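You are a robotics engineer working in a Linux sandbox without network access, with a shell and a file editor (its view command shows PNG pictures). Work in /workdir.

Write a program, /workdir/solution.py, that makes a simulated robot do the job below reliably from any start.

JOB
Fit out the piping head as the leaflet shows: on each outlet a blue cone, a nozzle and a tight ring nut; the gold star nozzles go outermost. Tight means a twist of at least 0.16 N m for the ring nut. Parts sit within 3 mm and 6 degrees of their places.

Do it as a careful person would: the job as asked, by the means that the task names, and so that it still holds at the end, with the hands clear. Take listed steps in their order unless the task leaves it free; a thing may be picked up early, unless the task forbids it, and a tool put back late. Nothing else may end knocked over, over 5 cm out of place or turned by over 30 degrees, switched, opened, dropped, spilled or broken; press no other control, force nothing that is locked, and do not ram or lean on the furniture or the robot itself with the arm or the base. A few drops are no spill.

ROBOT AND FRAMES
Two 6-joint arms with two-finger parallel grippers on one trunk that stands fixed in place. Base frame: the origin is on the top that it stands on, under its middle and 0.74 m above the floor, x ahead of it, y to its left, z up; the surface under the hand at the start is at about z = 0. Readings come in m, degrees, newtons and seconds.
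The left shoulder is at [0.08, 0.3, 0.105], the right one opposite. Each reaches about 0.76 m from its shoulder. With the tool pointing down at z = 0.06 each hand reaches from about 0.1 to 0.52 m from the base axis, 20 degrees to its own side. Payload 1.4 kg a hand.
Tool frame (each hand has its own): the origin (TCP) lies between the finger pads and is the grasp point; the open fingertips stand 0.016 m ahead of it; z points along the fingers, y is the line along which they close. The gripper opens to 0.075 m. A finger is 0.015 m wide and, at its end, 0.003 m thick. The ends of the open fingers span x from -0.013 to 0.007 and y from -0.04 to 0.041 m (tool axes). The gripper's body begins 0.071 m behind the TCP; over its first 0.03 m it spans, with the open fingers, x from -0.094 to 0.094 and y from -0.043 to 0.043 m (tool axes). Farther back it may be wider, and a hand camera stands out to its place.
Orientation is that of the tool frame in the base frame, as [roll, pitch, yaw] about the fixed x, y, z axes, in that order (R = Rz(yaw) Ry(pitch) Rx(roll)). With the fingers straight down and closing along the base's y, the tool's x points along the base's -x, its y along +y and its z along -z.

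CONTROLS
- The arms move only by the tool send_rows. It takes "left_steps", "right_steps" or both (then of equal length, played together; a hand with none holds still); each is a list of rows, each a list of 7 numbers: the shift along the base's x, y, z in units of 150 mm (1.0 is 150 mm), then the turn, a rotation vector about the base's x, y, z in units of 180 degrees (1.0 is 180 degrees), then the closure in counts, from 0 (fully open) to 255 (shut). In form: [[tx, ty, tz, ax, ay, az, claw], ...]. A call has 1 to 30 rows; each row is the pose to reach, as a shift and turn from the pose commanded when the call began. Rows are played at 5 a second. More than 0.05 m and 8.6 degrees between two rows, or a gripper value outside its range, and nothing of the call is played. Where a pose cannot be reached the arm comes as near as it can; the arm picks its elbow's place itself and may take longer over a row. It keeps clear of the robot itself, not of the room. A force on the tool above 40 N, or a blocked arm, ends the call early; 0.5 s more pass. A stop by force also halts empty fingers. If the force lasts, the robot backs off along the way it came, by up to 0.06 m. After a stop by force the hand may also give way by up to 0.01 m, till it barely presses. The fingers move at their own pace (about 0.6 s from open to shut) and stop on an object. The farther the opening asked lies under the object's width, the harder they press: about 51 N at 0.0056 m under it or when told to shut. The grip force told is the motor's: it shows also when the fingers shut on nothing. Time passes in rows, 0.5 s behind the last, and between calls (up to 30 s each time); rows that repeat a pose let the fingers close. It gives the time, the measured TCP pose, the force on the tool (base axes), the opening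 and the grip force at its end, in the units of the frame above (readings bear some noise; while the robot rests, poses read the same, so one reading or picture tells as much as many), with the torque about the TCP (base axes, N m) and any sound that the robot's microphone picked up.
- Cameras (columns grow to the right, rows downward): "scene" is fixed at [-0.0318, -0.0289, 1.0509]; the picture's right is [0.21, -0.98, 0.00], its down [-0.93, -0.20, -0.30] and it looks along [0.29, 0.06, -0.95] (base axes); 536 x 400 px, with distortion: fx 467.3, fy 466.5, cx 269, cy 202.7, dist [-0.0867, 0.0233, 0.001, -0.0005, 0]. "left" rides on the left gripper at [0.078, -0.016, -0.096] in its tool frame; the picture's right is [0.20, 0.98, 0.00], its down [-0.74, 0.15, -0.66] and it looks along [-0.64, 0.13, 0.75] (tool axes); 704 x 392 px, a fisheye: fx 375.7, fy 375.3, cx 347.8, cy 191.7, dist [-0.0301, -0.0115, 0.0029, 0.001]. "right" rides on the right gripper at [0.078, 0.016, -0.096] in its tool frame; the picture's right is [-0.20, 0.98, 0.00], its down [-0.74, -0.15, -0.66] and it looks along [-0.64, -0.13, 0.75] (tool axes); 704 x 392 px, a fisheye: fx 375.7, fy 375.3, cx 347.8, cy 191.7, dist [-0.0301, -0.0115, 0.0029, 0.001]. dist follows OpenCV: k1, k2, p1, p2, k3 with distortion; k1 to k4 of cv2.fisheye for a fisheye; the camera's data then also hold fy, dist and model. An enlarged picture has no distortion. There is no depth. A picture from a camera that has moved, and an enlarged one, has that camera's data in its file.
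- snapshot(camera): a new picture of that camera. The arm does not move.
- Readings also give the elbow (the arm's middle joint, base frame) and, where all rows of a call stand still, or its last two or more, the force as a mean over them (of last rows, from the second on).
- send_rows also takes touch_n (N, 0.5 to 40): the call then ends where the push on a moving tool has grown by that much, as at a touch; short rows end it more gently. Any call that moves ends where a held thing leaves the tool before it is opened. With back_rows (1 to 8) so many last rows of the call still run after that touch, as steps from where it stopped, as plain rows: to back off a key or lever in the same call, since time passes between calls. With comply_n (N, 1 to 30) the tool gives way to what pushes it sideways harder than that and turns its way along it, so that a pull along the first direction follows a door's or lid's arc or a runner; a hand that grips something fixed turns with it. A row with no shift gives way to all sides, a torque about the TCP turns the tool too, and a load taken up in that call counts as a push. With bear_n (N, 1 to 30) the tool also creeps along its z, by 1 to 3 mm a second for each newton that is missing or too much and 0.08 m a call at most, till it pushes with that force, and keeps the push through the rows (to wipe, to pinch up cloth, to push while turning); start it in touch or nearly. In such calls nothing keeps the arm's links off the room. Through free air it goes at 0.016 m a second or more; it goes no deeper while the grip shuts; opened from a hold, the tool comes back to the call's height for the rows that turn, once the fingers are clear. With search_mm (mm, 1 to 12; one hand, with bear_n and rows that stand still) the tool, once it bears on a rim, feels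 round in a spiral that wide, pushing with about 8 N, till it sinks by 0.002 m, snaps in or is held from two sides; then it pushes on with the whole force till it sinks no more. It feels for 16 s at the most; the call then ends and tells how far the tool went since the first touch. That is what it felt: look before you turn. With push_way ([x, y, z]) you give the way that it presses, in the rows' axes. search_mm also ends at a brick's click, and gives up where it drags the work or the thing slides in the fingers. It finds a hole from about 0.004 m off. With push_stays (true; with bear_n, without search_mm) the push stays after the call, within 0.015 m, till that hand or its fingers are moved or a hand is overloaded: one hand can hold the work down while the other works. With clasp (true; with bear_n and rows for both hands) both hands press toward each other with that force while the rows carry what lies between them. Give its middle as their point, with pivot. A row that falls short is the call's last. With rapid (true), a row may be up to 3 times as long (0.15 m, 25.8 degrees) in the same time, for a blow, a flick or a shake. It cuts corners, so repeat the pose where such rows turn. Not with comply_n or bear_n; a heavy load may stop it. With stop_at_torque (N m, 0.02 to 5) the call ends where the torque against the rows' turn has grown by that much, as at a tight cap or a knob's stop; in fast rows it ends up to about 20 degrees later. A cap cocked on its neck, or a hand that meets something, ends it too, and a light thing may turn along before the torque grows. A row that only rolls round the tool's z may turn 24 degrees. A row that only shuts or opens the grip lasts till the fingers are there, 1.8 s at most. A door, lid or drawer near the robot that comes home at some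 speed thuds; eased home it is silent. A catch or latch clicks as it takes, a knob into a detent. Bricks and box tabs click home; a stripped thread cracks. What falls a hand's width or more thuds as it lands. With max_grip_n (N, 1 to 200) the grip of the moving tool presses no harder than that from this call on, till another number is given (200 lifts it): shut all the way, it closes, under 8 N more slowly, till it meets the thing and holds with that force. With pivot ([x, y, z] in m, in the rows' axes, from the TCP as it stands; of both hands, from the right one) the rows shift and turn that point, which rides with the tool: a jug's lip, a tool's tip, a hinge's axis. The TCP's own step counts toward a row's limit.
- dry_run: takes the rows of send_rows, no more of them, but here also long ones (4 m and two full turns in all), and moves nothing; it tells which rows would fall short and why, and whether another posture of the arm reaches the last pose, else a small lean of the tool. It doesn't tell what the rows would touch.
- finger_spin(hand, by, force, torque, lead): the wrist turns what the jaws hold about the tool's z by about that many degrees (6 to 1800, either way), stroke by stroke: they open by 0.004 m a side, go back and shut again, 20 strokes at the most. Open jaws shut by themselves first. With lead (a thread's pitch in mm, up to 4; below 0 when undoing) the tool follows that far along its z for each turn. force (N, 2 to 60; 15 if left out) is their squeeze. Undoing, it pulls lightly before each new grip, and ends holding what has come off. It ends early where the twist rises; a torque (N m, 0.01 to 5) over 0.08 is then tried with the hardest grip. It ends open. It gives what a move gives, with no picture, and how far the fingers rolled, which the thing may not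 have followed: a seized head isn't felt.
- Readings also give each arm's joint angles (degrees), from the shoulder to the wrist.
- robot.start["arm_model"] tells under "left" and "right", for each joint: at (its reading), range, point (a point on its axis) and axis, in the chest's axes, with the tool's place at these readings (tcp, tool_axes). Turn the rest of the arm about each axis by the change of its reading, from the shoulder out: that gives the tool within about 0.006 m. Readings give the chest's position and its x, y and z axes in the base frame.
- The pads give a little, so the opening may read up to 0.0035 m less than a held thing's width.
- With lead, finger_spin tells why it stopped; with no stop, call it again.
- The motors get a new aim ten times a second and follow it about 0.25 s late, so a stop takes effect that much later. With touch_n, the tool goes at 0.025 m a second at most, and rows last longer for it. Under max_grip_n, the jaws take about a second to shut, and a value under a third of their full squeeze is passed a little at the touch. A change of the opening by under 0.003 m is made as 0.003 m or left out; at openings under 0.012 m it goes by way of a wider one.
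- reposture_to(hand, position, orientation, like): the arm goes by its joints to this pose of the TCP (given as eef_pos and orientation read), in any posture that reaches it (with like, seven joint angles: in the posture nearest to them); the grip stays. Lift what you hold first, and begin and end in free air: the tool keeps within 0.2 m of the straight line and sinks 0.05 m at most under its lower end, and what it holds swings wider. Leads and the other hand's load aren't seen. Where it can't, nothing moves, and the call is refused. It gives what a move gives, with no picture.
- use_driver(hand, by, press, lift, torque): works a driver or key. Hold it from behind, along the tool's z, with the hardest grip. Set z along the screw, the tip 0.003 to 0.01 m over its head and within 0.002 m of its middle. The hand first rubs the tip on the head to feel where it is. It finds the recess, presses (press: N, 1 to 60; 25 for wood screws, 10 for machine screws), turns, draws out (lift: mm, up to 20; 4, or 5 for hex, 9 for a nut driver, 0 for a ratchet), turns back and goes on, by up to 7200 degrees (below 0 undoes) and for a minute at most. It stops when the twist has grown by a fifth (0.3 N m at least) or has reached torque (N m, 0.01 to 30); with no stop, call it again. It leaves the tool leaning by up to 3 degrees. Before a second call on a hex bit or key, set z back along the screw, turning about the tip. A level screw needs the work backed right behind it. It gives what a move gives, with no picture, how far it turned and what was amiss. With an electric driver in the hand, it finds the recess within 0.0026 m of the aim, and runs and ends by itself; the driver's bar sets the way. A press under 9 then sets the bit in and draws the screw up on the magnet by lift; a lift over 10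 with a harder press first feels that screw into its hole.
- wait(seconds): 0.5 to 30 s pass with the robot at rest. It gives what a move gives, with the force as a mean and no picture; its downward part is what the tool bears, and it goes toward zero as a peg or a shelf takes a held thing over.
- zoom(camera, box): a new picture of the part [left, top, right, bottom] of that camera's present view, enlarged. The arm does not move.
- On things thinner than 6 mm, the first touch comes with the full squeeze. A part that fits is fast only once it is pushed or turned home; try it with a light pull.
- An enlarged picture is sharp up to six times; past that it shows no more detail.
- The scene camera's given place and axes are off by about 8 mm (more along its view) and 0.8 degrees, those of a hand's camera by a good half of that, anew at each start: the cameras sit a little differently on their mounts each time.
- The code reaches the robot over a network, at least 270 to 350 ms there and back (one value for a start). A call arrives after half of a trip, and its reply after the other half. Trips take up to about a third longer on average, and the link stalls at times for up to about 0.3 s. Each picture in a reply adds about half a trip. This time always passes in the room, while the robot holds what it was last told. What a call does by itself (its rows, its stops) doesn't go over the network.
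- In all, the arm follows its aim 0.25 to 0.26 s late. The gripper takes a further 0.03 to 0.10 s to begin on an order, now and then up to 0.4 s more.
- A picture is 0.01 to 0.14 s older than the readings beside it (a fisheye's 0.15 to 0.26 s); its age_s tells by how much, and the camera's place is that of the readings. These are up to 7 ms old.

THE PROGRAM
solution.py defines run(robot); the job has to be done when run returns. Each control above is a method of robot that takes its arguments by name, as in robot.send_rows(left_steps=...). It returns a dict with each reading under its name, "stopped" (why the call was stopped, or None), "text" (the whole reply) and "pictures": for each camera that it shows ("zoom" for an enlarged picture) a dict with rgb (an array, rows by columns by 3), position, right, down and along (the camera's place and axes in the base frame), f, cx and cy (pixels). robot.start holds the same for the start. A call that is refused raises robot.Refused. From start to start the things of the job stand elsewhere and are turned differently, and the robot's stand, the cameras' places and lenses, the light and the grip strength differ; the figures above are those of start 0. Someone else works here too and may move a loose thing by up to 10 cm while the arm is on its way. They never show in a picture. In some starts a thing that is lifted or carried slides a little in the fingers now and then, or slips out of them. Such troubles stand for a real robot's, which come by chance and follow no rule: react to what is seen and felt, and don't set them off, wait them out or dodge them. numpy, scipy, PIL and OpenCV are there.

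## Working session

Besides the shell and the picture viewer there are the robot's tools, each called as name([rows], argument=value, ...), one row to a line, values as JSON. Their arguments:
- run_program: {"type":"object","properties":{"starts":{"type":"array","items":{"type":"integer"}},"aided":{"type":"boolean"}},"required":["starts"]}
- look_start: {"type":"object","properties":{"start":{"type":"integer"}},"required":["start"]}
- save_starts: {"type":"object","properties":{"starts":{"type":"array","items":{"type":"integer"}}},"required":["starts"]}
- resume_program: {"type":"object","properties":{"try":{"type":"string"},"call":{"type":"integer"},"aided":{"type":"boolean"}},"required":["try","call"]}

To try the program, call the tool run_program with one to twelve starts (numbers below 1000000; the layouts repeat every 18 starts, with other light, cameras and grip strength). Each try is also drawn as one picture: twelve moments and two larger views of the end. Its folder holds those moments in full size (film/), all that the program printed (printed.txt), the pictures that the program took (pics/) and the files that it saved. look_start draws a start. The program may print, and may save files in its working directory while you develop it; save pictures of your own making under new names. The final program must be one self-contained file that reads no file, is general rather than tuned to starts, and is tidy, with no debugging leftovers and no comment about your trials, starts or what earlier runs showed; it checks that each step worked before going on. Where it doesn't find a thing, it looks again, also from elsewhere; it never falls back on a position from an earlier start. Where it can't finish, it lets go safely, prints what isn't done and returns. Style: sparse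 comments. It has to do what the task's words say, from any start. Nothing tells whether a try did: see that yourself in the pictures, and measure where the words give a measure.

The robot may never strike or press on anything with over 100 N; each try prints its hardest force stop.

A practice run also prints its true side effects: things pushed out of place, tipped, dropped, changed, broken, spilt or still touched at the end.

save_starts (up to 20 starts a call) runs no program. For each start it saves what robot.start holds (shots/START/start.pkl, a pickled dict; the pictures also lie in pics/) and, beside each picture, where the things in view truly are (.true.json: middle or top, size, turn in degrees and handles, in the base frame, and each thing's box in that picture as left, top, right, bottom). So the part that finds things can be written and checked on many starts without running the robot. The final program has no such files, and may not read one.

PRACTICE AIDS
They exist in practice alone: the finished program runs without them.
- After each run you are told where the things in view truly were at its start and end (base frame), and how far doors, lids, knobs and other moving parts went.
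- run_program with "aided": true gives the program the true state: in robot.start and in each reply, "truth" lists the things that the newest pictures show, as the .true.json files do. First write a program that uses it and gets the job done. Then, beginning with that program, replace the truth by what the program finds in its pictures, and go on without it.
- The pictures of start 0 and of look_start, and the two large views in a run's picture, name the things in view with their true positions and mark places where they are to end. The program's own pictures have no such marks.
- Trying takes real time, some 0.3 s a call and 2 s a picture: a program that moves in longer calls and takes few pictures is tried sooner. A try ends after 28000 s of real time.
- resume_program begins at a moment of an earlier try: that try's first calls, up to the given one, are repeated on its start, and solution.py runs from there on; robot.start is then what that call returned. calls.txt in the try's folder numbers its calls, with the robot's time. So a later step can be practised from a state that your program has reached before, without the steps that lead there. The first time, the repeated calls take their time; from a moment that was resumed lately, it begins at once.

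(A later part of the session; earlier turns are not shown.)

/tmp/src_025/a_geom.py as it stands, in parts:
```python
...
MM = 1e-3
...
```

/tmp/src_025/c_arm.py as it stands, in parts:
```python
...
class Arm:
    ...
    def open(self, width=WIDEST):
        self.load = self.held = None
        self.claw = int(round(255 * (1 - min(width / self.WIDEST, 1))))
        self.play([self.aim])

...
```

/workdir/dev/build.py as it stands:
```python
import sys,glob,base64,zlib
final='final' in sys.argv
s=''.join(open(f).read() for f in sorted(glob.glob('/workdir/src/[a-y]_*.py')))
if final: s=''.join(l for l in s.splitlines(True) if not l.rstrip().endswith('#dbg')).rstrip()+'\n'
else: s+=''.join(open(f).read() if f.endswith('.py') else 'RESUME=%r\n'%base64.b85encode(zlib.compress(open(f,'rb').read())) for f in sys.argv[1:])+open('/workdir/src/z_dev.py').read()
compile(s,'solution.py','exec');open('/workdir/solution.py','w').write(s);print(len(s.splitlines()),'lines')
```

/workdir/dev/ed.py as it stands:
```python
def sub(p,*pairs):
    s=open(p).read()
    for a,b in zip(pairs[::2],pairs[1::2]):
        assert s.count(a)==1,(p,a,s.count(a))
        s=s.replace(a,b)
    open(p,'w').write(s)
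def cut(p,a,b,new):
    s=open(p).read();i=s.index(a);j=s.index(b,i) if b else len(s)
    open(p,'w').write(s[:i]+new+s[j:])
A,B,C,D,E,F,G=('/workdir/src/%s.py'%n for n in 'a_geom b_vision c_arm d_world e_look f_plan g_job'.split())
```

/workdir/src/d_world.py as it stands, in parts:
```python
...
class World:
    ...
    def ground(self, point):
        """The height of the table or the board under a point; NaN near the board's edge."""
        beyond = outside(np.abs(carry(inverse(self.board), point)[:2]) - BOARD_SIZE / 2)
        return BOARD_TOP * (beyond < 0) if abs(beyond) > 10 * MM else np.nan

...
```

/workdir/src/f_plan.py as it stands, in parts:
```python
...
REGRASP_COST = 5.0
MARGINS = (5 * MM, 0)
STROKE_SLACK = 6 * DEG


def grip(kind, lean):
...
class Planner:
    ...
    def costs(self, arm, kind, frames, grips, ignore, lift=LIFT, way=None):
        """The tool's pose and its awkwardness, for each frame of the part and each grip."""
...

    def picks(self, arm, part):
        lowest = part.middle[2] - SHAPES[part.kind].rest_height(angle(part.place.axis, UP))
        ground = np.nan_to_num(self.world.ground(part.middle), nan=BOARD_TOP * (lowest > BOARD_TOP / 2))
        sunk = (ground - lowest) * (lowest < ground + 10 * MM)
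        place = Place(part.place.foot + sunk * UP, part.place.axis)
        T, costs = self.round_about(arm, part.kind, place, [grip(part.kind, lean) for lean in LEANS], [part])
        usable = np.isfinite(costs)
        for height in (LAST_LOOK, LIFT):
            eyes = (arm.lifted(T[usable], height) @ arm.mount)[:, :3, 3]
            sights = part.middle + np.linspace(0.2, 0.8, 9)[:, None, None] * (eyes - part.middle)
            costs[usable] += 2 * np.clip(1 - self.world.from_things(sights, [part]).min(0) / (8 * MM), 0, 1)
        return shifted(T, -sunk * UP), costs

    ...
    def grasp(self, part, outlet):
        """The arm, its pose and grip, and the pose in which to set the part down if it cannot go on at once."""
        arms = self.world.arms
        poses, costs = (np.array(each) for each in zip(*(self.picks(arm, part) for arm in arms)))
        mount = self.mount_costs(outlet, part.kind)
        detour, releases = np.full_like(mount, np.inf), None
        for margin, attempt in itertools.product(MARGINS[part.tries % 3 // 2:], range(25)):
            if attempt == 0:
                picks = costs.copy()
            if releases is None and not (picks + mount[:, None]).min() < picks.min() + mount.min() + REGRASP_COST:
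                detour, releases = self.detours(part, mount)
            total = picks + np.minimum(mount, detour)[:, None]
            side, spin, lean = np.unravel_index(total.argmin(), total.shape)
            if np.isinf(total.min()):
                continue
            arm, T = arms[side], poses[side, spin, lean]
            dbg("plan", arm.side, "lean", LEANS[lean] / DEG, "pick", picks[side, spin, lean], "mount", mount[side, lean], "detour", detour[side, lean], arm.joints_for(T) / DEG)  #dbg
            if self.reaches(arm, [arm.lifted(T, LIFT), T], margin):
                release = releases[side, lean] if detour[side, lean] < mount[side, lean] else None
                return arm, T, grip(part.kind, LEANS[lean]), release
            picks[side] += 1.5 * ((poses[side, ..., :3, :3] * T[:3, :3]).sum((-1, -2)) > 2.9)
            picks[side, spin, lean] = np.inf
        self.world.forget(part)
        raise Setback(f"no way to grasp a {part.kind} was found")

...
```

```bash
cd /workdir && python3 - <<'E'
exec(open('dev/ed.py').read())
sub(F,"MARGINS = (5 * MM, 0)\n","""MARGINS = (5 * MM, 0)
# Ever bolder terms for a grasp: the margin kept to the robot's body, and how far short the ground may stop the hand.
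TERMS = np.array([(5, 0), (0, 0), (0, 5), (0, 9)]) * MM
""",
"    def picks(self, arm, part):\n",'''    def picks(self, arm, part, leeway=0.0):
        """The ways to grasp a part, judged as if it were seen at just the height of its ground."""
''',
"(lowest < ground + 10 * MM)\n","(lowest < ground + 10 * MM) + leeway\n",
"""        poses, costs = (np.array(each) for each in zip(*(self.picks(arm, part) for arm in arms)))
""","",
"for margin, attempt in itertools.product(MARGINS[part.tries % 3 // 2:], range(25)):","for (margin, leeway), attempt in itertools.product(TERMS[part.tries % 3 // 2:], range(25)):",
"picks = costs.copy()","poses, picks = (np.array(each) for each in zip(*(self.picks(arm, part, leeway) for arm in arms)))")
E
python3 dev/build.py; (timeout 560 python3 dev/plan.py 4 6 > /tmp/p1.txt 2>&1 & timeout 560 python3 dev/plan.py 14 15 > /tmp/p2.txt 2>&1; wait); cat /tmp/p1.txt /tmp/p2.txt | cut -c1-330; grep -B3 -A6 "no way to grasp" runs/025_start49/log.txt | cut -c1-150; grep "new " runs/025_start49/log.txt
```

```text
2148 lines
4 cL6(0.3+0.1) cR6(0.1+0.1) [cL90(1.8+7.6)>55] cR18(0.7+0.4) [cL84(3.4+7.4)>55] cL18(0.7+0.4) sL6(0.2+0.1) sL6(0.2+0.1) pL6(0.1+0.1) pR12(0.2+0.2) nL12(1.0+1.4) nL12(1.0+1.5) nL12(1.0+1.5) nR12(1.5+1.4) 54s
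6 cR6(0.1+0.2) cR6(0.1+0.2) cL6(0.1+0.2) [cR120(4.5+9.8)>66] cL-12(1.1+0.4) sL6(0.1+0.2) sR12(0.2+0.2) pL18(0.3+0.4) pR24(0.4+0.6) nR12(1.0+1.5) nL12(1.0+1.6) nR12(1.0+1.5) nL12(1.0+1.5) 35s
14 cR6(0.1+0.1) cR6(0.2+0.1) [cL-66(1.1+6.9)>55] cL-12(0.8+0.4) sR6(0.1+0.1) pR12(0.2+0.2) sR12(0.2+0.2) nR12(1.0+1.4) nL12(1.0+1.4) nL12(1.0+1.5) 30s
15 cR6(0.1+0.1) [cR-72(0.9+6.8)>55] cR18(0.7+0.4) [cL-78(0.8+6.9)>55] cL18(0.7+0.4) sL6(0.2+0.1) sR12(0.2+0.2) pR12(0.4+0.2) nR12(1.0+1.4) nL12(1.0+1.4) nL12(1.5+1.5) 35s
[692 1195s]   servo [8.1] [ 0.   0.1 -0.3] [-0.1 -0.5  0.5 -0.5 -0.1 -0.2] [0.4 1.2 1.1 1.9 1.2 0.9 0.7 1.3 1.1 1.5 1.3 1.4]
[693 1197s]   servo [10.] [ 0.7 -0.2 -1.1] [-0.2  0.5 -0.2  0.1 -0.2 -0.4] [0.4 1.2 1.1 1.9 1.2 0.9 0.7 1.1 1.1 1.5 1.3 1.4]
[693 1197s] STEP nut [  93.4 -234.3   22.9] 98.52 to 2
[693 1197s] SETBACK no way to grasp a nut was found
[695 1208s] STEP nut [355.4 281.7  20.9] 0.0 to 2
[695 1208s] plan left lean 12.0 pick 0.97 mount 1.45 detour inf [ -2.7   7.5 103.5  60.1   0.9  -1.9]
[695 1208s]   route 1 0.11 [15.9 28.9]
[696 1208s]   route 1 0.13 [15.9 28.7]
[701 1217s]   see nut 0.6 1.0 [356.7 282.5  21.2] [1.3 0.9 0.2] [ 0.4  0.  57.3]
[702 1220s]   servo [8.3 2.6] [2.3 0.  1.3] [ 0.  -0.2 -0.1 -0.4  0.2  0.6] [0.4 1.2 1.1 1.7 1.2 0.9 0.7 1.2 1.1 1.5 1.3 1.3]
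[161 280s]   new nut [  93.1 -232.6   24. ] [-1.   0.  -0.1] 0.84
```

```bash
cd /workdir && cat src/a_geom.py; sed -n 1,366p src/b_vision.py | head -c 19000
```

```text
"""Fits cones, nozzles and ring nuts to the piping head, guided by the hand cameras."""
import contextlib
import itertools
import re

import cv2
import numpy as np
from scipy.optimize import linear_sum_assignment
from scipy.spatial.transform import Rotation

MM = 1e-3
DEG = np.pi / 180
UP = np.array([0.0, 0.0, 1.0])
norm = np.linalg.norm


# ---------------------------------------------------------------- geometry

def unit(v):
    v = np.asarray(v, float)
    return v / (norm(v, axis=-1, keepdims=True) + 1e-12)


def cross(a, b):
    a, b = np.asarray(a), np.asarray(b)
    return a[..., [1, 2, 0]] * b[..., [2, 0, 1]] - a[..., [2, 0, 1]] * b[..., [1, 2, 0]]


def turn(vector):
    return cv2.Rodrigues(np.asarray(vector, float))[0]


def turn_of(R):
    return Rotation.from_matrix(R).as_rotvec()


def angle(a, b):
    return float(np.arctan2(norm(cross(a, b)), np.dot(a, b)))


def swing(a, b):
    """The shortest turn that takes direction a to direction b."""
    return turn(unit(cross(a, b)) * angle(a, b))


def across(axis):
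    u = unit(cross(axis, [1.0, 0, 0] if abs(axis[0]) < 0.8 else [0, 1.0, 0]))
    return u, cross(axis, u)


def circle(centre, axis, radius, count=24):
    t = np.linspace(0, 2 * np.pi, count, endpoint=False)[:, None]
    u, v = across(axis)
    return centre + radius * (np.cos(t) * u + np.sin(t) * v)


def about(axis, angles):
    R = np.zeros(np.shape(angles) + (3, 3))
    i, j = (axis + 1) % 3, (axis + 2) % 3
    R[..., axis, axis] = 1
    R[..., i, i] = R[..., j, j] = np.cos(angles)
    R[..., j, i], R[..., i, j] = np.sin(angles), -np.sin(angles)
    return R


def pose(R, p):
    T = np.zeros(np.broadcast_shapes(np.shape(R)[:-2], np.shape(p)[:-1]) + (4, 4))
    T[..., :3, :3], T[..., :3, 3], T[..., 3, 3] = R, p, 1
    return T


def inverse(T):
    return pose(T[:3, :3].T, -T[:3, :3].T @ T[:3, 3])


def carry(T, points):
    origin = T[:3, 3] if T.ndim == 2 else T[:, None, :3, 3]
    return points @ T[..., :3, :3].swapaxes(-1, -2) + origin


def shifted(T, by):
    return pose(T[..., :3, :3], T[..., :3, 3] + by)


class Place:
    """Where a turned part is: the middle of its foot and the direction of its axis."""

    def __init__(self, foot, axis=UP):
        self.foot, self.axis = np.array(foot, float), unit(axis)

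    def at(self, height):
        return self.foot + height * self.axis

    def moved(self, T):
        return Place(carry(T, self.foot), T[:3, :3] @ self.axis)

    def split(self, point):
        """A point's sideways offset from the axis, and its height along it."""
        height = float((point - self.foot) @ self.axis)
        return point - self.at(height), height

    def raised(self, height):
        return Place(self.at(height), self.axis)

    def frame(self, side):
        """A frame at the foot, with z along the axis and y as near as can be to the given direction."""
        x = unit(cross(side, self.axis))
        return pose(np.array([x, cross(self.axis, x), self.axis]).T, self.foot)


def aligned(T, held, place):
    """The tool pose nearest to T that has the held part at this place."""
    R = swing(T[:3, :3] @ held.axis, place.axis) @ T[:3, :3]
    return pose(R, place.foot - R @ held.foot)


class Shape:
    """A turned part: its section as (radius, height, shows as an edge) in mm."""

    def __init__(self, section, limbs):
        table = np.array(section, float)
        self.r, self.z = table[:, 0] * MM, table[:, 1] * MM
        self.rims = np.flatnonzero(table[:, 2])
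        self.limbs = limbs
        self.height, self.radius = self.z.max(), self.r.max()
        self.middle = (self.z.max() + self.z.min()) / 2

    def hides(self, place, eye, points):
        """Which of the points this part covers, seen from the eye."""
        B = np.array([*across(place.axis), place.axis])
        P, D = (points - place.foot) @ B.T, unit(eye - points) @ B.T
        hidden = np.zeros(len(P), bool)
        with np.errstate(all="ignore"):
            for r0, z0, r1, z1 in zip(self.r, self.z, self.r[1:], self.z[1:]):
                if abs(z1 - z0) < 1e-7:
                    t = (z0 - P[:, 2]) / D[:, 2]
                    r = np.hypot(P[:, 0] + t * D[:, 0], P[:, 1] + t * D[:, 1])
                    hidden |= (t > 0.2 * MM) & (r > min(r0, r1)) & (r < max(r0, r1))
                    continue
                k = (r1 - r0) / (z1 - z0)
                r = r0 + k * (P[:, 2] - z0)
                a = D[:, 0] ** 2 + D[:, 1] ** 2 - (k * D[:, 2]) ** 2
                b = P[:, 0] * D[:, 0] + P[:, 1] * D[:, 1] - r * k * D[:, 2]
                root = np.sqrt(b * b - a * (P[:, 0] ** 2 + P[:, 1] ** 2 - r * r))
                for t in ((-b + root) / a, (-b - root) / a):
                    z = P[:, 2] + t * D[:, 2]
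                    hidden |= (t > 0.2 * MM) & (z > min(z0, z1)) & (z < max(z0, z1))
        return hidden

    def edges(self, place, eye, spacing):
        """Points on the visible rims and outlines, and their tangents."""
        side, eye_z = place.split(eye)
        u = unit(side) if norm(side) > 1e-6 else across(place.axis)[0]
        v = cross(place.axis, u)
        points, tangents = [], []
        for i in self.rims:
            t = np.linspace(0, 2 * np.pi, max(8, int(2 * np.pi * self.r[i] / spacing)), endpoint=False)[:, None]
            points.append(place.at(self.z[i]) + self.r[i] * (np.cos(t) * u + np.sin(t) * v))
            tangents.append(np.cos(t) * v - np.sin(t) * u)
        for i in self.limbs:
            dr, dz = self.r[i + 1] - self.r[i], self.z[i + 1] - self.z[i]
            c = (self.r[i] + dr / dz * (eye_z - self.z[i])) / max(norm(side), 1e-6)
            if abs(c) < 0.98:
                n = max(1, int(0.7 * abs(dz) / spacing))
                s = (np.arange(n)[:, None] + 0.5) / n
                for sign in (1, -1):
                    out = c * u + sign * np.sqrt(1 - c * c) * v
                    points.append(place.foot + (self.z[i] + s * dz) * place.axis + (self.r[i] + s * dr) * out)
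                    tangents.append(np.tile(unit(dz * place.axis + dr * out), (n, 1)))
        points, tangents = np.vstack(points), np.vstack(tangents)
        seen = ~self.hides(place, eye, points)
        return points[seen], tangents[seen]

    def rest_height(self, tilt):
        """How high the middle stands over the ground at this tilt."""
        return -np.min((self.z - self.middle) * np.cos(tilt) - self.r * np.sin(tilt))


SHAPES = {
    "cone": Shape([(6.75, 0, 1), (7.8, 0, 1), (9, 2, 0), (9, 10, 0), (15, 10, 1), (15, 13, 1), (11.6, 13, 1),
                   (9, 29, 1), (6.75, 29, 1), (6.75, 0, 0)], [1, 2, 4, 6]),
    "plain": Shape([(12.4, 0, 1), (15, 0, 1), (15, 1.5, 1), (13.05, 1.5, 1), (6, 45, 1), (5.3, 45, 1),
                    (12.4, 0, 0)], [3]),
    "star": Shape([(12.4, 0, 1), (15, 0, 1), (15, 1.5, 1), (13.05, 1.5, 1), (8.53, 33, 1), (7.3, 45, 0),
                   (0, 45, 0), (12.4, 0, 0)], [3]),
    "nut": Shape([(17.5, 0, 1), (21.8, 0, 1), (21.8, 14, 0), (22, 14, 1), (21, 18, 1), (13.76, 18, 1),
                  (13.76, 15.2, 1), (17.5, 15.2, 0), (17.5, 0, 0)], [1]),
    "outlet": Shape([(17, -13, 1), (17, -2, 0), (16.2, -1.9, 0), (16.2, 0, 1), (10.54, 0, 1), (10.54, -13, 0)], [0]),
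    "holder": Shape([(13.5, 0, 1), (13.5, 10.5, 1), (10, 10.5, 1), (10, 0, 0)], [0]),
}
REST_TILTS = {"cone": (110, 55, 180), "plain": (101,), "star": (100,), "nut": (180, 25, 90)}
# The height of each part's foot over its outlet's top, once it is home.
SEAT = {"cone": -10 * MM, "plain": 3 * MM, "star": 3 * MM, "nut": -9 * MM}
THREAD_LENGTH, THREAD_PITCH = 6 * MM, 2 * MM
FULL_TURN = 2 * np.pi * THREAD_LENGTH / THREAD_PITCH
BOARD_TOP = 12 * MM
HEAD_RISE = 45 * MM
OUTLET_GAP = 70 * MM
TIP = 16 * MM


# ---------------------------------------------------------------- vision

class Fingers:
    """The jaws, as something that covers a part of the hand camera's view."""

    def __init__(self, tool, opening):
        self.to_tool = inverse(tool)
        half = opening / 2 / MM
        self.solids = [np.array([(1, 0, 0, 7), (0, 0, 1, 17), (0, -s, 0, 0.3 - half), (-1, 0, 0.97, 23),
                                 (0, s, 0.27, half + 9)]) for s in (1, -1)]
        self.solids.append(np.array([(1, 0, 0, 8), (0, 0, 1, -66.0)]))

    def hide(self, eye, points):
        P, E = carry(self.to_tool, points) / MM, carry(self.to_tool, eye) / MM
        hidden = np.zeros(len(P), bool)
        for faces in self.solids:
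            rate = (E - P) @ faces[:, :3].T + 1e-9
            t = (faces[:, 3] - P @ faces[:, :3].T) / rate
            hidden |= np.where(rate < 0, t, 0).max(1, initial=0) < np.where(rate > 0, t, 1).min(1, initial=1)
        return hidden


class View:
    """A picture with its lens and the best known pose of its camera."""

    def __init__(self, picture, T, fingers=None, source=None):
        self.rgb = np.asarray(picture["rgb"])
        self.focal = np.array([picture["f"], picture.get("fy", picture["f"])], float)
        self.centre = np.array([picture["cx"], picture["cy"]], float)
        self.model, self.dist = picture.get("model"), np.array(picture.get("dist", ()), float)
        self.size = np.array(self.rgb.shape[1::-1])
        self.T, self.fingers, self.source = T, fingers, source
        self.levels = {}

    @property
    def eye(self):
        return self.T[:3, 3]

    def project(self, points):
        X = (np.atleast_2d(points) - self.eye) @ self.T[:3, :3]
        k = self.dist
        if self.model == "fisheye":
            r = np.hypot(X[:, 0], X[:, 1]) + 1e-12
            t = np.arctan2(r, X[:, 2])
            flat = X[:, :2] * (t * np.polyval([*k[::-1], 1], t * t) / r)[:, None]
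        else:
            flat = X[:, :2] / np.maximum(X[:, 2:], 1e-3)
        return flat * self.focal + self.centre

    def rays(self, pixels):
        flat = (np.atleast_2d(pixels) - self.centre) / self.focal
        if self.model == "fisheye":
            flat = cv2.fisheye.undistortPoints(flat[None], np.eye(3), self.dist)[0]
        return unit(np.c_[flat, np.ones(len(flat))]) @ self.T[:3, :3].T

    def onto(self, pixels, height):
        """Where the pixels' rays meet a level plane."""
        rays = self.rays(pixels)
        return self.eye + rays * (height - self.eye[2]) / np.minimum(rays[:, 2:], -1e-3)

    def scale(self, point):
        return self.focal[0] / norm(point - self.eye)

    def shows(self, points, border=3):
        pixels = self.project(points)
        seen = ((pixels >= border) & (pixels < self.size - border)).all(1)
        if self.fingers:
            seen &= ~self.fingers.hide(self.eye, np.atleast_2d(points))
        return seen

    def level(self, shrink):
        """The picture made smaller, and its edge directions as doubled angles."""
        if shrink not in self.levels:
            image = self.rgb.astype(np.float32)
            if shrink > 1:
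                image = cv2.resize(image, None, fx=1 / shrink, fy=1 / shrink, interpolation=cv2.INTER_AREA)
            soft = cv2.GaussianBlur(np.log(image + 25), (0, 0), 0.9)
            gx, gy = cv2.Sobel(soft, -1, 1, 0) / 8, cv2.Sobel(soft, -1, 0, 1) / 8
            xx, yy, xy = (np.einsum("ijk,ijk->ij", a, b) for a, b in ((gx, gx), (gy, gy), (gx, gy)))
            field = np.dstack([xx - yy, 2 * xy]) / (xx + yy + 0.035 ** 2)[..., None]
            self.levels[shrink] = cv2.GaussianBlur(image, (0, 0), 0.6), field
        return self.levels[shrink]

    def outline(self, shape, place, covers, spacing):
        """The part's visible edge points, their pixels and normals, and the share that is in view."""
        points, tangents = shape.edges(place, self.eye, spacing)
        seen = self.shows(points)
        for other, where in covers:
            seen &= ~other.hides(where, self.eye, points)
        points, tangents = points[seen], tangents[seen]
        pixels = self.project(points)
        along = unit(self.project(points + 1e-4 * tangents) - pixels)
        return points, pixels, along[:, ::-1] * [-1, 1], seen.mean()

    def colour(self, points):
        points = points[self.shows(points)]
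        if not len(points):
            return np.full(3, np.nan)
        u, v = np.round(self.project(points)).astype(int).T
        return np.median(self.rgb[v, u], axis=0) + 1.0


class Fit:
    """A part's place as measured in one view."""

    def __init__(self, view, kind, place, quality, share):
        self.view, self.kind, self.quality, self.share = view, kind, quality, share
        self.local = place.moved(inverse(view.T))

    @property
    def place(self):
        return self.local.moved(self.view.T)

    @property
    def middle(self):
        return self.place.at(SHAPES[self.kind].middle)

    @property
    def pixels(self):
        return SHAPES[self.kind].radius * self.view.scale(self.middle)


def match(view, shape, guess, reach, depth, covers=(), count=1):
    """Slides and scales the part's outline over the picture; gives the best scores, each with its place."""
    middle = guess.at(shape.middle)
    scale = view.scale(middle)
    shrink = max(1, int(round(scale * 0.9 * MM)))
    _, pixels, normals, _ = view.outline(shape, guess, covers, 3 * MM)
    if len(pixels) < 12:
        return []
    field = view.level(shrink)[1]
    centre = view.project(middle)[0]
    origin = np.round((centre + 0.5) / shrink - 0.5)
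    span = int(reach * scale / shrink) + 1
    half = int(np.abs(pixels - centre).max() * (1 + depth) / shrink) + span + 3
    patch = cv2.warpAffine(field, np.c_[np.eye(2), half - origin], (2 * half + 1,) * 2, flags=cv2.INTER_NEAREST)
    windows = np.lib.stride_tricks.sliding_window_view(patch, (2 * span + 1,) * 2, axis=(0, 1))
    doubled = np.c_[normals[:, 0] ** 2 - normals[:, 1] ** 2, 2 * normals.prod(1)].astype(np.float32)
    sizes = 1 + np.arange(-depth, depth + 0.01, 0.04)
    scores = []
    for size in sizes:
        u, v = np.round((pixels - centre) * size / shrink + half - span).astype(int).T
        scores.append(np.tensordot(doubled, windows[v, u], 2) / len(u))
    score, size = np.max(scores, axis=0), sizes[np.argmax(scores, axis=0)]
    peaks = np.argwhere(score >= cv2.dilate(score, np.ones((3, 3))))
    found = []
    for row, column in peaks[np.argsort(-score[tuple(peaks.T)])[:count]]:
        ray = view.rays((origin + [column - span, row - span] + 0.5) * shrink - 0.5)[0]
        shift = view.eye + ray * norm(middle - view.eye) / size[row, column] - middle
        found.append((float(score[row, column]), Place(guess.foot + shift, guess.axis)))
    return found


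def edge_peaks(image, pixels, normals, span, keep=4):
    """The strongest edges along each normal: their offsets, and strengths from 0 to 1."""
    steps = np.arange(-span - 2, span + 3)
    lanes = [pixels[:, None] + side * normals[:, None, ::-1] * [-1, 1] + steps[:, None] * normals[:, None]
             for side in (-1.2, 0, 1.2)]
    a, b, c = (cv2.remap(image, lane.astype(np.float32), None, cv2.INTER_CUBIC, borderMode=cv2.BORDER_REPLICATE)
               for lane in lanes)
    profile = (a + b + c) / 3
    slope = norm(profile[:, 2:] - profile[:, :-2], axis=2) / 2
    before, here, after = slope[:, :-2], slope[:, 1:-1], slope[:, 2:]
    sideways = norm(c - a, axis=2)[:, 2:-2] / 2.4
    floor = 1.2 + profile.mean(2)[:, 2:-2] / 60
    strength = here ** 2 / (here ** 2 + floor ** 2 + 4 * sideways ** 2) * ((here >= before) & (here > after))
    offset = steps[2:-2] + np.clip(0.5 * (before - after) / (before - 2 * here + after - 1e-6), -0.5, 0.5)
    top = np.argsort(-strength, axis=1)[:, :keep]
    return np.take_along_axis(offset, top, 1), np.take_along_axis(strength, top, 1)


def refine(view, kind, place, covers=(), lean=6 * DEG, fixed_depth=False, likely_axis=None):
    """Pulls the part's outline onto the picture's edges, from many starts at once."""
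    shape = SHAPES[kind]
    rng = np.random.default_rng(0)
    likely_axis = place.axis if likely_axis is None else likely_axis
    for starts, reach, spacing, coarse in ((32, 3.0, 2.0, 0.3), (16, 1.2, 1.2, 0.12), (1, 0.4, 0.7, 0.05)):
        middle = place.at(shape.middle)
        shrink = max(1, int(view.scale(middle) * coarse * MM))
        per_mm = view.scale(middle) * MM / shrink
        points, pixels, normals, share = view.outline(shape, place, covers, max(spacing, 1.5 / per_mm) * MM)
        if len(points) < 15:
            return None
        span = max(2, int(reach * per_mm))
        offsets, strengths = edge_peaks(view.level(shrink)[0], (pixels + 0.5) / shrink - 0.5, normals, span)

        # One unit of each of the five moves shifts the outline by about a millimetre.
        sight = middle - view.eye
        shifts = np.array([*across(unit(sight)), sight / shape.radius]) * MM
        turns = np.array(across(place.axis)) * 4 * DEG
        moves = [*shifts, *(cross(t, points - middle) for t in turns)]
        J = np.array([((view.project(points + 0.01 * m) - pixels) * normals).sum(1) for m in moves]).T * 100 / shrink
        stiffness = np.diag([0.01, 0.01, 1e5 if fixed_depth else 0.05] + [2 * (4 * DEG / lean) ** 2] * 2)
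        rest = np.r_[0, 0, 0, turns @ cross(place.axis, likely_axis) / (4 * DEG) ** 2]
        x = rng.normal(0, reach / 3.5, (starts, 5)) * (np.arange(starts) > 0)[:, None]
        outer = (J[:, :, None] * J[:, None]).reshape(-1, 25)
        for sigma in np.geomspace(max(0.7, reach * per_mm / 4), 0.6, 10):
            miss = offsets - (x @ J.T)[..., None]
            weights = strengths * np.exp(-0.5 * (miss / sigma) ** 2)
            support = weights.max(2)
            weights /= weights.sum(2, keepdims=True) + 0.25
            H = (weights.sum(2) @ outer).reshape(-1, 5, 5) + stiffness
            x = x + np.linalg.solve(H, ((weights * miss).sum(2) @ J + (rest - x) @ stiffness)[..., None])[..., 0]
        best = np.argmax(support.sum(1) - ((x - rest) ** 2) @ np.diag(stiffness))
        axis = turn(x[best, 3:] @ turns) @ place.axis
        place = Place(middle + x[best, :3] @ shifts - shape.middle * axis, axis)
    return Fit(view, kind, place, float(support[0].mean()), share)


def appearance(fit):
    """The colours of the part's wall, of its bore's mouth and of what lies around it."""
    shape, place, view = SHAPES[fit.kind], fit.place, fit.view
    toward = unit(place.split(view.eye)[0])
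    t = np.linspace(-1.2, 1.2, 9)[:, None]
    front = np.cos(t) * toward + np.sin(t) * cross(place.axis, toward)
    i = shape.limbs[-1]
    wall = np.vstack([place.at(np.interp(s, (0, 1), shape.z[i:i + 2])) + np.interp(s, (0, 1), shape.r[i:i + 2])
                      * 0.93 * front for s in (0.3, 0.5, 0.7, 0.9)])
    sight = unit(fit.middle - view.eye)
    mouth, around = circle(place.at(shape.height), sight, 1.5 * MM), circle(fit.middle, sight, 32 * MM)
    return [view.colour(points) for points in (wall, mouth, around)]


def is_blue(rgb):
    return (rgb[..., 2] > 1.35 * rgb[..., 0] + 8) & (rgb[..., 2] > 1.08 * rgb[..., 1])


def is_gold(rgb):
    return (rgb[..., 2] * rgb[..., 0] < 0.62 * rgb[..., 1] ** 2) & (rgb[..., 0] > np.maximum(rgb[..., 1], 60))


def looks_right(fit, expected=False):
    """Whether the colours suit the part. Metal mirrors its surroundings, so less is asked of an expected nozzle."""
    wall, mouth, around = appearance(fit)
    if fit.kind == "cone":
        return bool(is_blue(wall) or is_blue(fit.view.colour(circle(fit.place.at(13 * MM), fit.place.axis, 13 * MM))))
    if fit.kind == "nut":
        return bool(wall.max() < 0.5 * around.max() and wall.max() < 1.9 * wall.min() + 10)
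    if expected and fit.quality > 0.5:
        return not is_blue(wall)
    if fit.kind == "star":
        return bool(is_gold(wall))
    hollow = fit.place.axis[2] < 0.5 or not mouth.max() > 0.7 * around.max()
    return bool(hollow and not is_blue(wall) and not is_gold(wall) and wall.max() > 0.3 * around.max())


def ranked(matches):
    return sorted(matches, key=lambda found: -found[0])


def best_of(fits):
    return max(filter(None, fits), key=lambda fit: fit.quality, default=None)


def track(view, kind, guess, reach=8 * MM, depth=0.08, covers=(), lean=6 * DEG):
    """Measures a part that is known to be about there."""
    def polish(places):
        return [refine(view, kind, place, covers, lean, depth == 0, guess.axis) for place in places]

    fit = best_of(polish([guess, *(place for _, place in match(view, SHAPES[kind], guess, reach, depth, covers, 4))]))
    return fit and best_of([fit, *polish(fit.place.raised(by) for by in (-1.5 * MM, 1.5 * MM))])


def search(view, kind, middle, axes, reach=10 * MM, depth=0.12):
    """Measures a part whose axis may be any of the given ones."""
    shape = SHAPES[kind]
    guesses = [Place(middle - shape.middle * axis, axis) for axis in axes]
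    rough = ranked(found for guess in guesses for found in match(view, shape, guess, reach, depth))
    fits = [refine(view, kind, place, lean=15 * DEG) for score, place in rough[:5] if score > 0.25]
    return best_of(fit for fit in fits if fit and looks_right(fit))


def fallen_axes(kind):
    axes = []
    for tilt in np.radians(REST_TILTS[kind]):
        for t in np.linspace(0, 2 * np.pi, max(1, int(22 * np.sin(tilt))), endpoint=False):
            axes.append(np.array([np.sin(tilt) * np.cos(t), np.sin(tilt) * np.sin(t), np.cos(tilt)]))
    return axes


def on_bench(points):
    return (points[..., 0] > -0.05) & (points[..., 0] < 0.6) & (np.abs(points[..., 1]) < 0.7)


def blobs(view, mask, height, smallest, largest):
    """The middles of the mask's patches that have this area in square mm, at the given height."""
    _, _, stats, centres = cv2.connectedComponentsWithStats(mask.astype(np.uint8))
    if len(stats) < 2:
        return []
    points = view.onto(centres[1:], height)
    areas = stats[1:, cv2.CC_STAT_AREA] * (norm(points - view.eye, axis=1) / view.focal[0] / MM) ** 2
    return points[(areas > smallest) & (areas < largest) & (stats[1:, cv2.CC_STAT_AREA] > 7) & on_bench(points)]


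def detect(view, kinds=tuple(SHAPES), rise=0.0):
    """All parts that can be made out in a view, at about this height over the board."""
    rgb = cv2.GaussianBlur(view.rgb.astype(np.float32), (0, 0), 0.7)
    free = np.ones(rgb.shape[:2], bool)
    if view.fingers:
        grid = np.mgrid[2:view.size[1]:4, 2:view.size[0]:4]
        hidden = view.fingers.hide(view.eye, view.eye + 0.4 * view.rays(grid[::-1].reshape(2, -1).T))
        hidden = cv2.dilate(hidden.reshape(grid.shape[1:]).astype(np.uint8), np.ones((2, 2)))
        free = cv2.resize(hidden, tuple(view.size), interpolation=cv2.INTER_NEAREST) == 0
    value = rgb.max(2)
    blue = is_blue(rgb) & free
    bright = cv2.blur(cv2.morphologyEx(value, cv2.MORPH_CLOSE, np.ones((45, 45))), (15, 15))
    holes = (value < 0.5 * bright) & free & ~blue
    black = (value < 0.47 * np.percentile(value[free], 70)) & free & ~blue
    seeds = {"cone": (blue, 22, 150, 1800, 0), "star": (is_gold(rgb) & free, 28, 120, 1800, 0),
             "nut": (black, 21, 500, 3800, 0), "plain": (holes, 57, 15, 160, 22.5),
             "outlet": (holes, 60, 60, 520, 6.5), "holder": (holes, 22, 60, 480, 5)}
    fits = []
    for kind in kinds:
        mask, height, smallest, largest, drop = seeds[kind]
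        for point in blobs(view, mask, height * MM + rise, smallest, largest):
            middle = point - drop * MM * UP
            if view.scale(middle) < 0.75 / MM:
                continue
            fit = search(view, kind, middle, [UP], reach=(4 if drop else 12) * MM)
            if not drop and (fit is None or fit.quality < 0.55):
                fallen = search(view, kind, middle, fallen_axes(kind))
                if fallen and (fit is None or fallen.quality > fit.quality + 0.05):
                    fit = fallen
            if fit and fit.quality > 0.3 and fit.share > 0.6:
                fits.append(fit)
    kept = []
    for fit in sorted(fits, key=lambda f: -f.quality):
        if all(norm(view.project(fit.middle) - view.project(k.middle)) > 0.8 * k.pixels for k in kept):
            kept.append(fit)
    return kept


def scan(view, kind):
    """Looks for a fallen part by its outline alone, all over the near ground."""
    shape = SHAPES[kind]
    x, y = np.mgrid[-0.3:0.3:0.05, -0.3:0.3:0.05].reshape(2, -1)
    middles = np.c_[x + view.eye[0], y + view.eye[1], np.full(x.size, 18 * MM)]
    middles = middles[view.shows(middles) & on_bench(middles) & (norm(middles - view.eye, axis=1) < 0.36)]
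    rough = []
    for middle in middles:
        guesses = [Place(middle - shape.middle * axis, axis) for axis in fallen_axes(kind)]
        rough += ranked(found for guess in guesses for found in match(view, shape, guess, 27 * MM, 0))[:1]
    fits = [search(view, kind, place.at(shape.middle), fallen_axes(kind)) for _, place in ranked(rough)[:6]]
    return [fit for fit in fits if fit and fit.quality > 0.5 and fit.share > 0.6]


def fingertips(views):
    """The rays, in the camera's axes, to the tips of the open fingers."""
    view = views[0]
    value = np.max([v.rgb.max(2) for v in views], axis=0).astype(np.float32)
    tool = inverse(view.fingers.to_tool)
    rays = []
    for tip in FINGERTIPS:
        pixel, back = view.project(carry(tool, np.array([tip, tip - [5 * MM, 0, 20 * MM]])))
        patch = cv2.resize(cv2.getRectSubPix(value, (81, 81), tuple(pixel)), None, fx=3, fy=3)
        dark = patch < (np.percentile(patch, 2) + np.percentile(patch, 70)) / 2
        _, labels, stats, _ = cv2.connectedComponentsWithStats(dark.astype(np.uint8))
        finger = np.argwhere(labels == 1 + stats[1:, cv2.CC_STAT_AREA].argmax())[:, ::-1]
        ahead = finger @ unit(pixel - back)
        rays.append(view.rays(pixel + (finger[ahead > ahead.max() - 9].mean(0) - 121) / 3)[0] @ view.T[:3, :3])
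    return np.array(rays)


FINGERTIPS = np.array([[3.5, -39, 15], [3.5, 39, 15]]) * MM
```

```bash
cd /workdir && ls runs | tail -8 && wc -l src/*.py solution.py && cat dev/build.py
```

```text
025_start39
025_start41
025_start45
025_start46
025_start48
025_start49
025_start52
025_start94
   200 src/a_geom.py
   366 src/b_vision.py
   357 src/c_arm.py
   372 src/d_world.py
   142 src/e_look.py
   219 src/f_plan.py
   430 src/g_job.py
    62 src/z_dev.py
  2148 solution.py
  4296 total
import sys,glob,base64,zlib
final='final' in sys.argv
s=''.join(open(f).read() for f in sorted(glob.glob('/workdir/src/[a-y]_*.py')))
if final: s=''.join(l for l in s.splitlines(True) if not l.rstrip().endswith('#dbg')).rstrip()+'\n'
else: s+=''.join(open(f).read() if f.endswith('.py') else 'RESUME=%r\n'%base64.b85encode(zlib.compress(open(f,'rb').read())) for f in sys.argv[1:])+open('/workdir/src/z_dev.py').read()
compile(s,'solution.py','exec');open('/workdir/solution.py','w').write(s);print(len(s.splitlines()),'lines')
```

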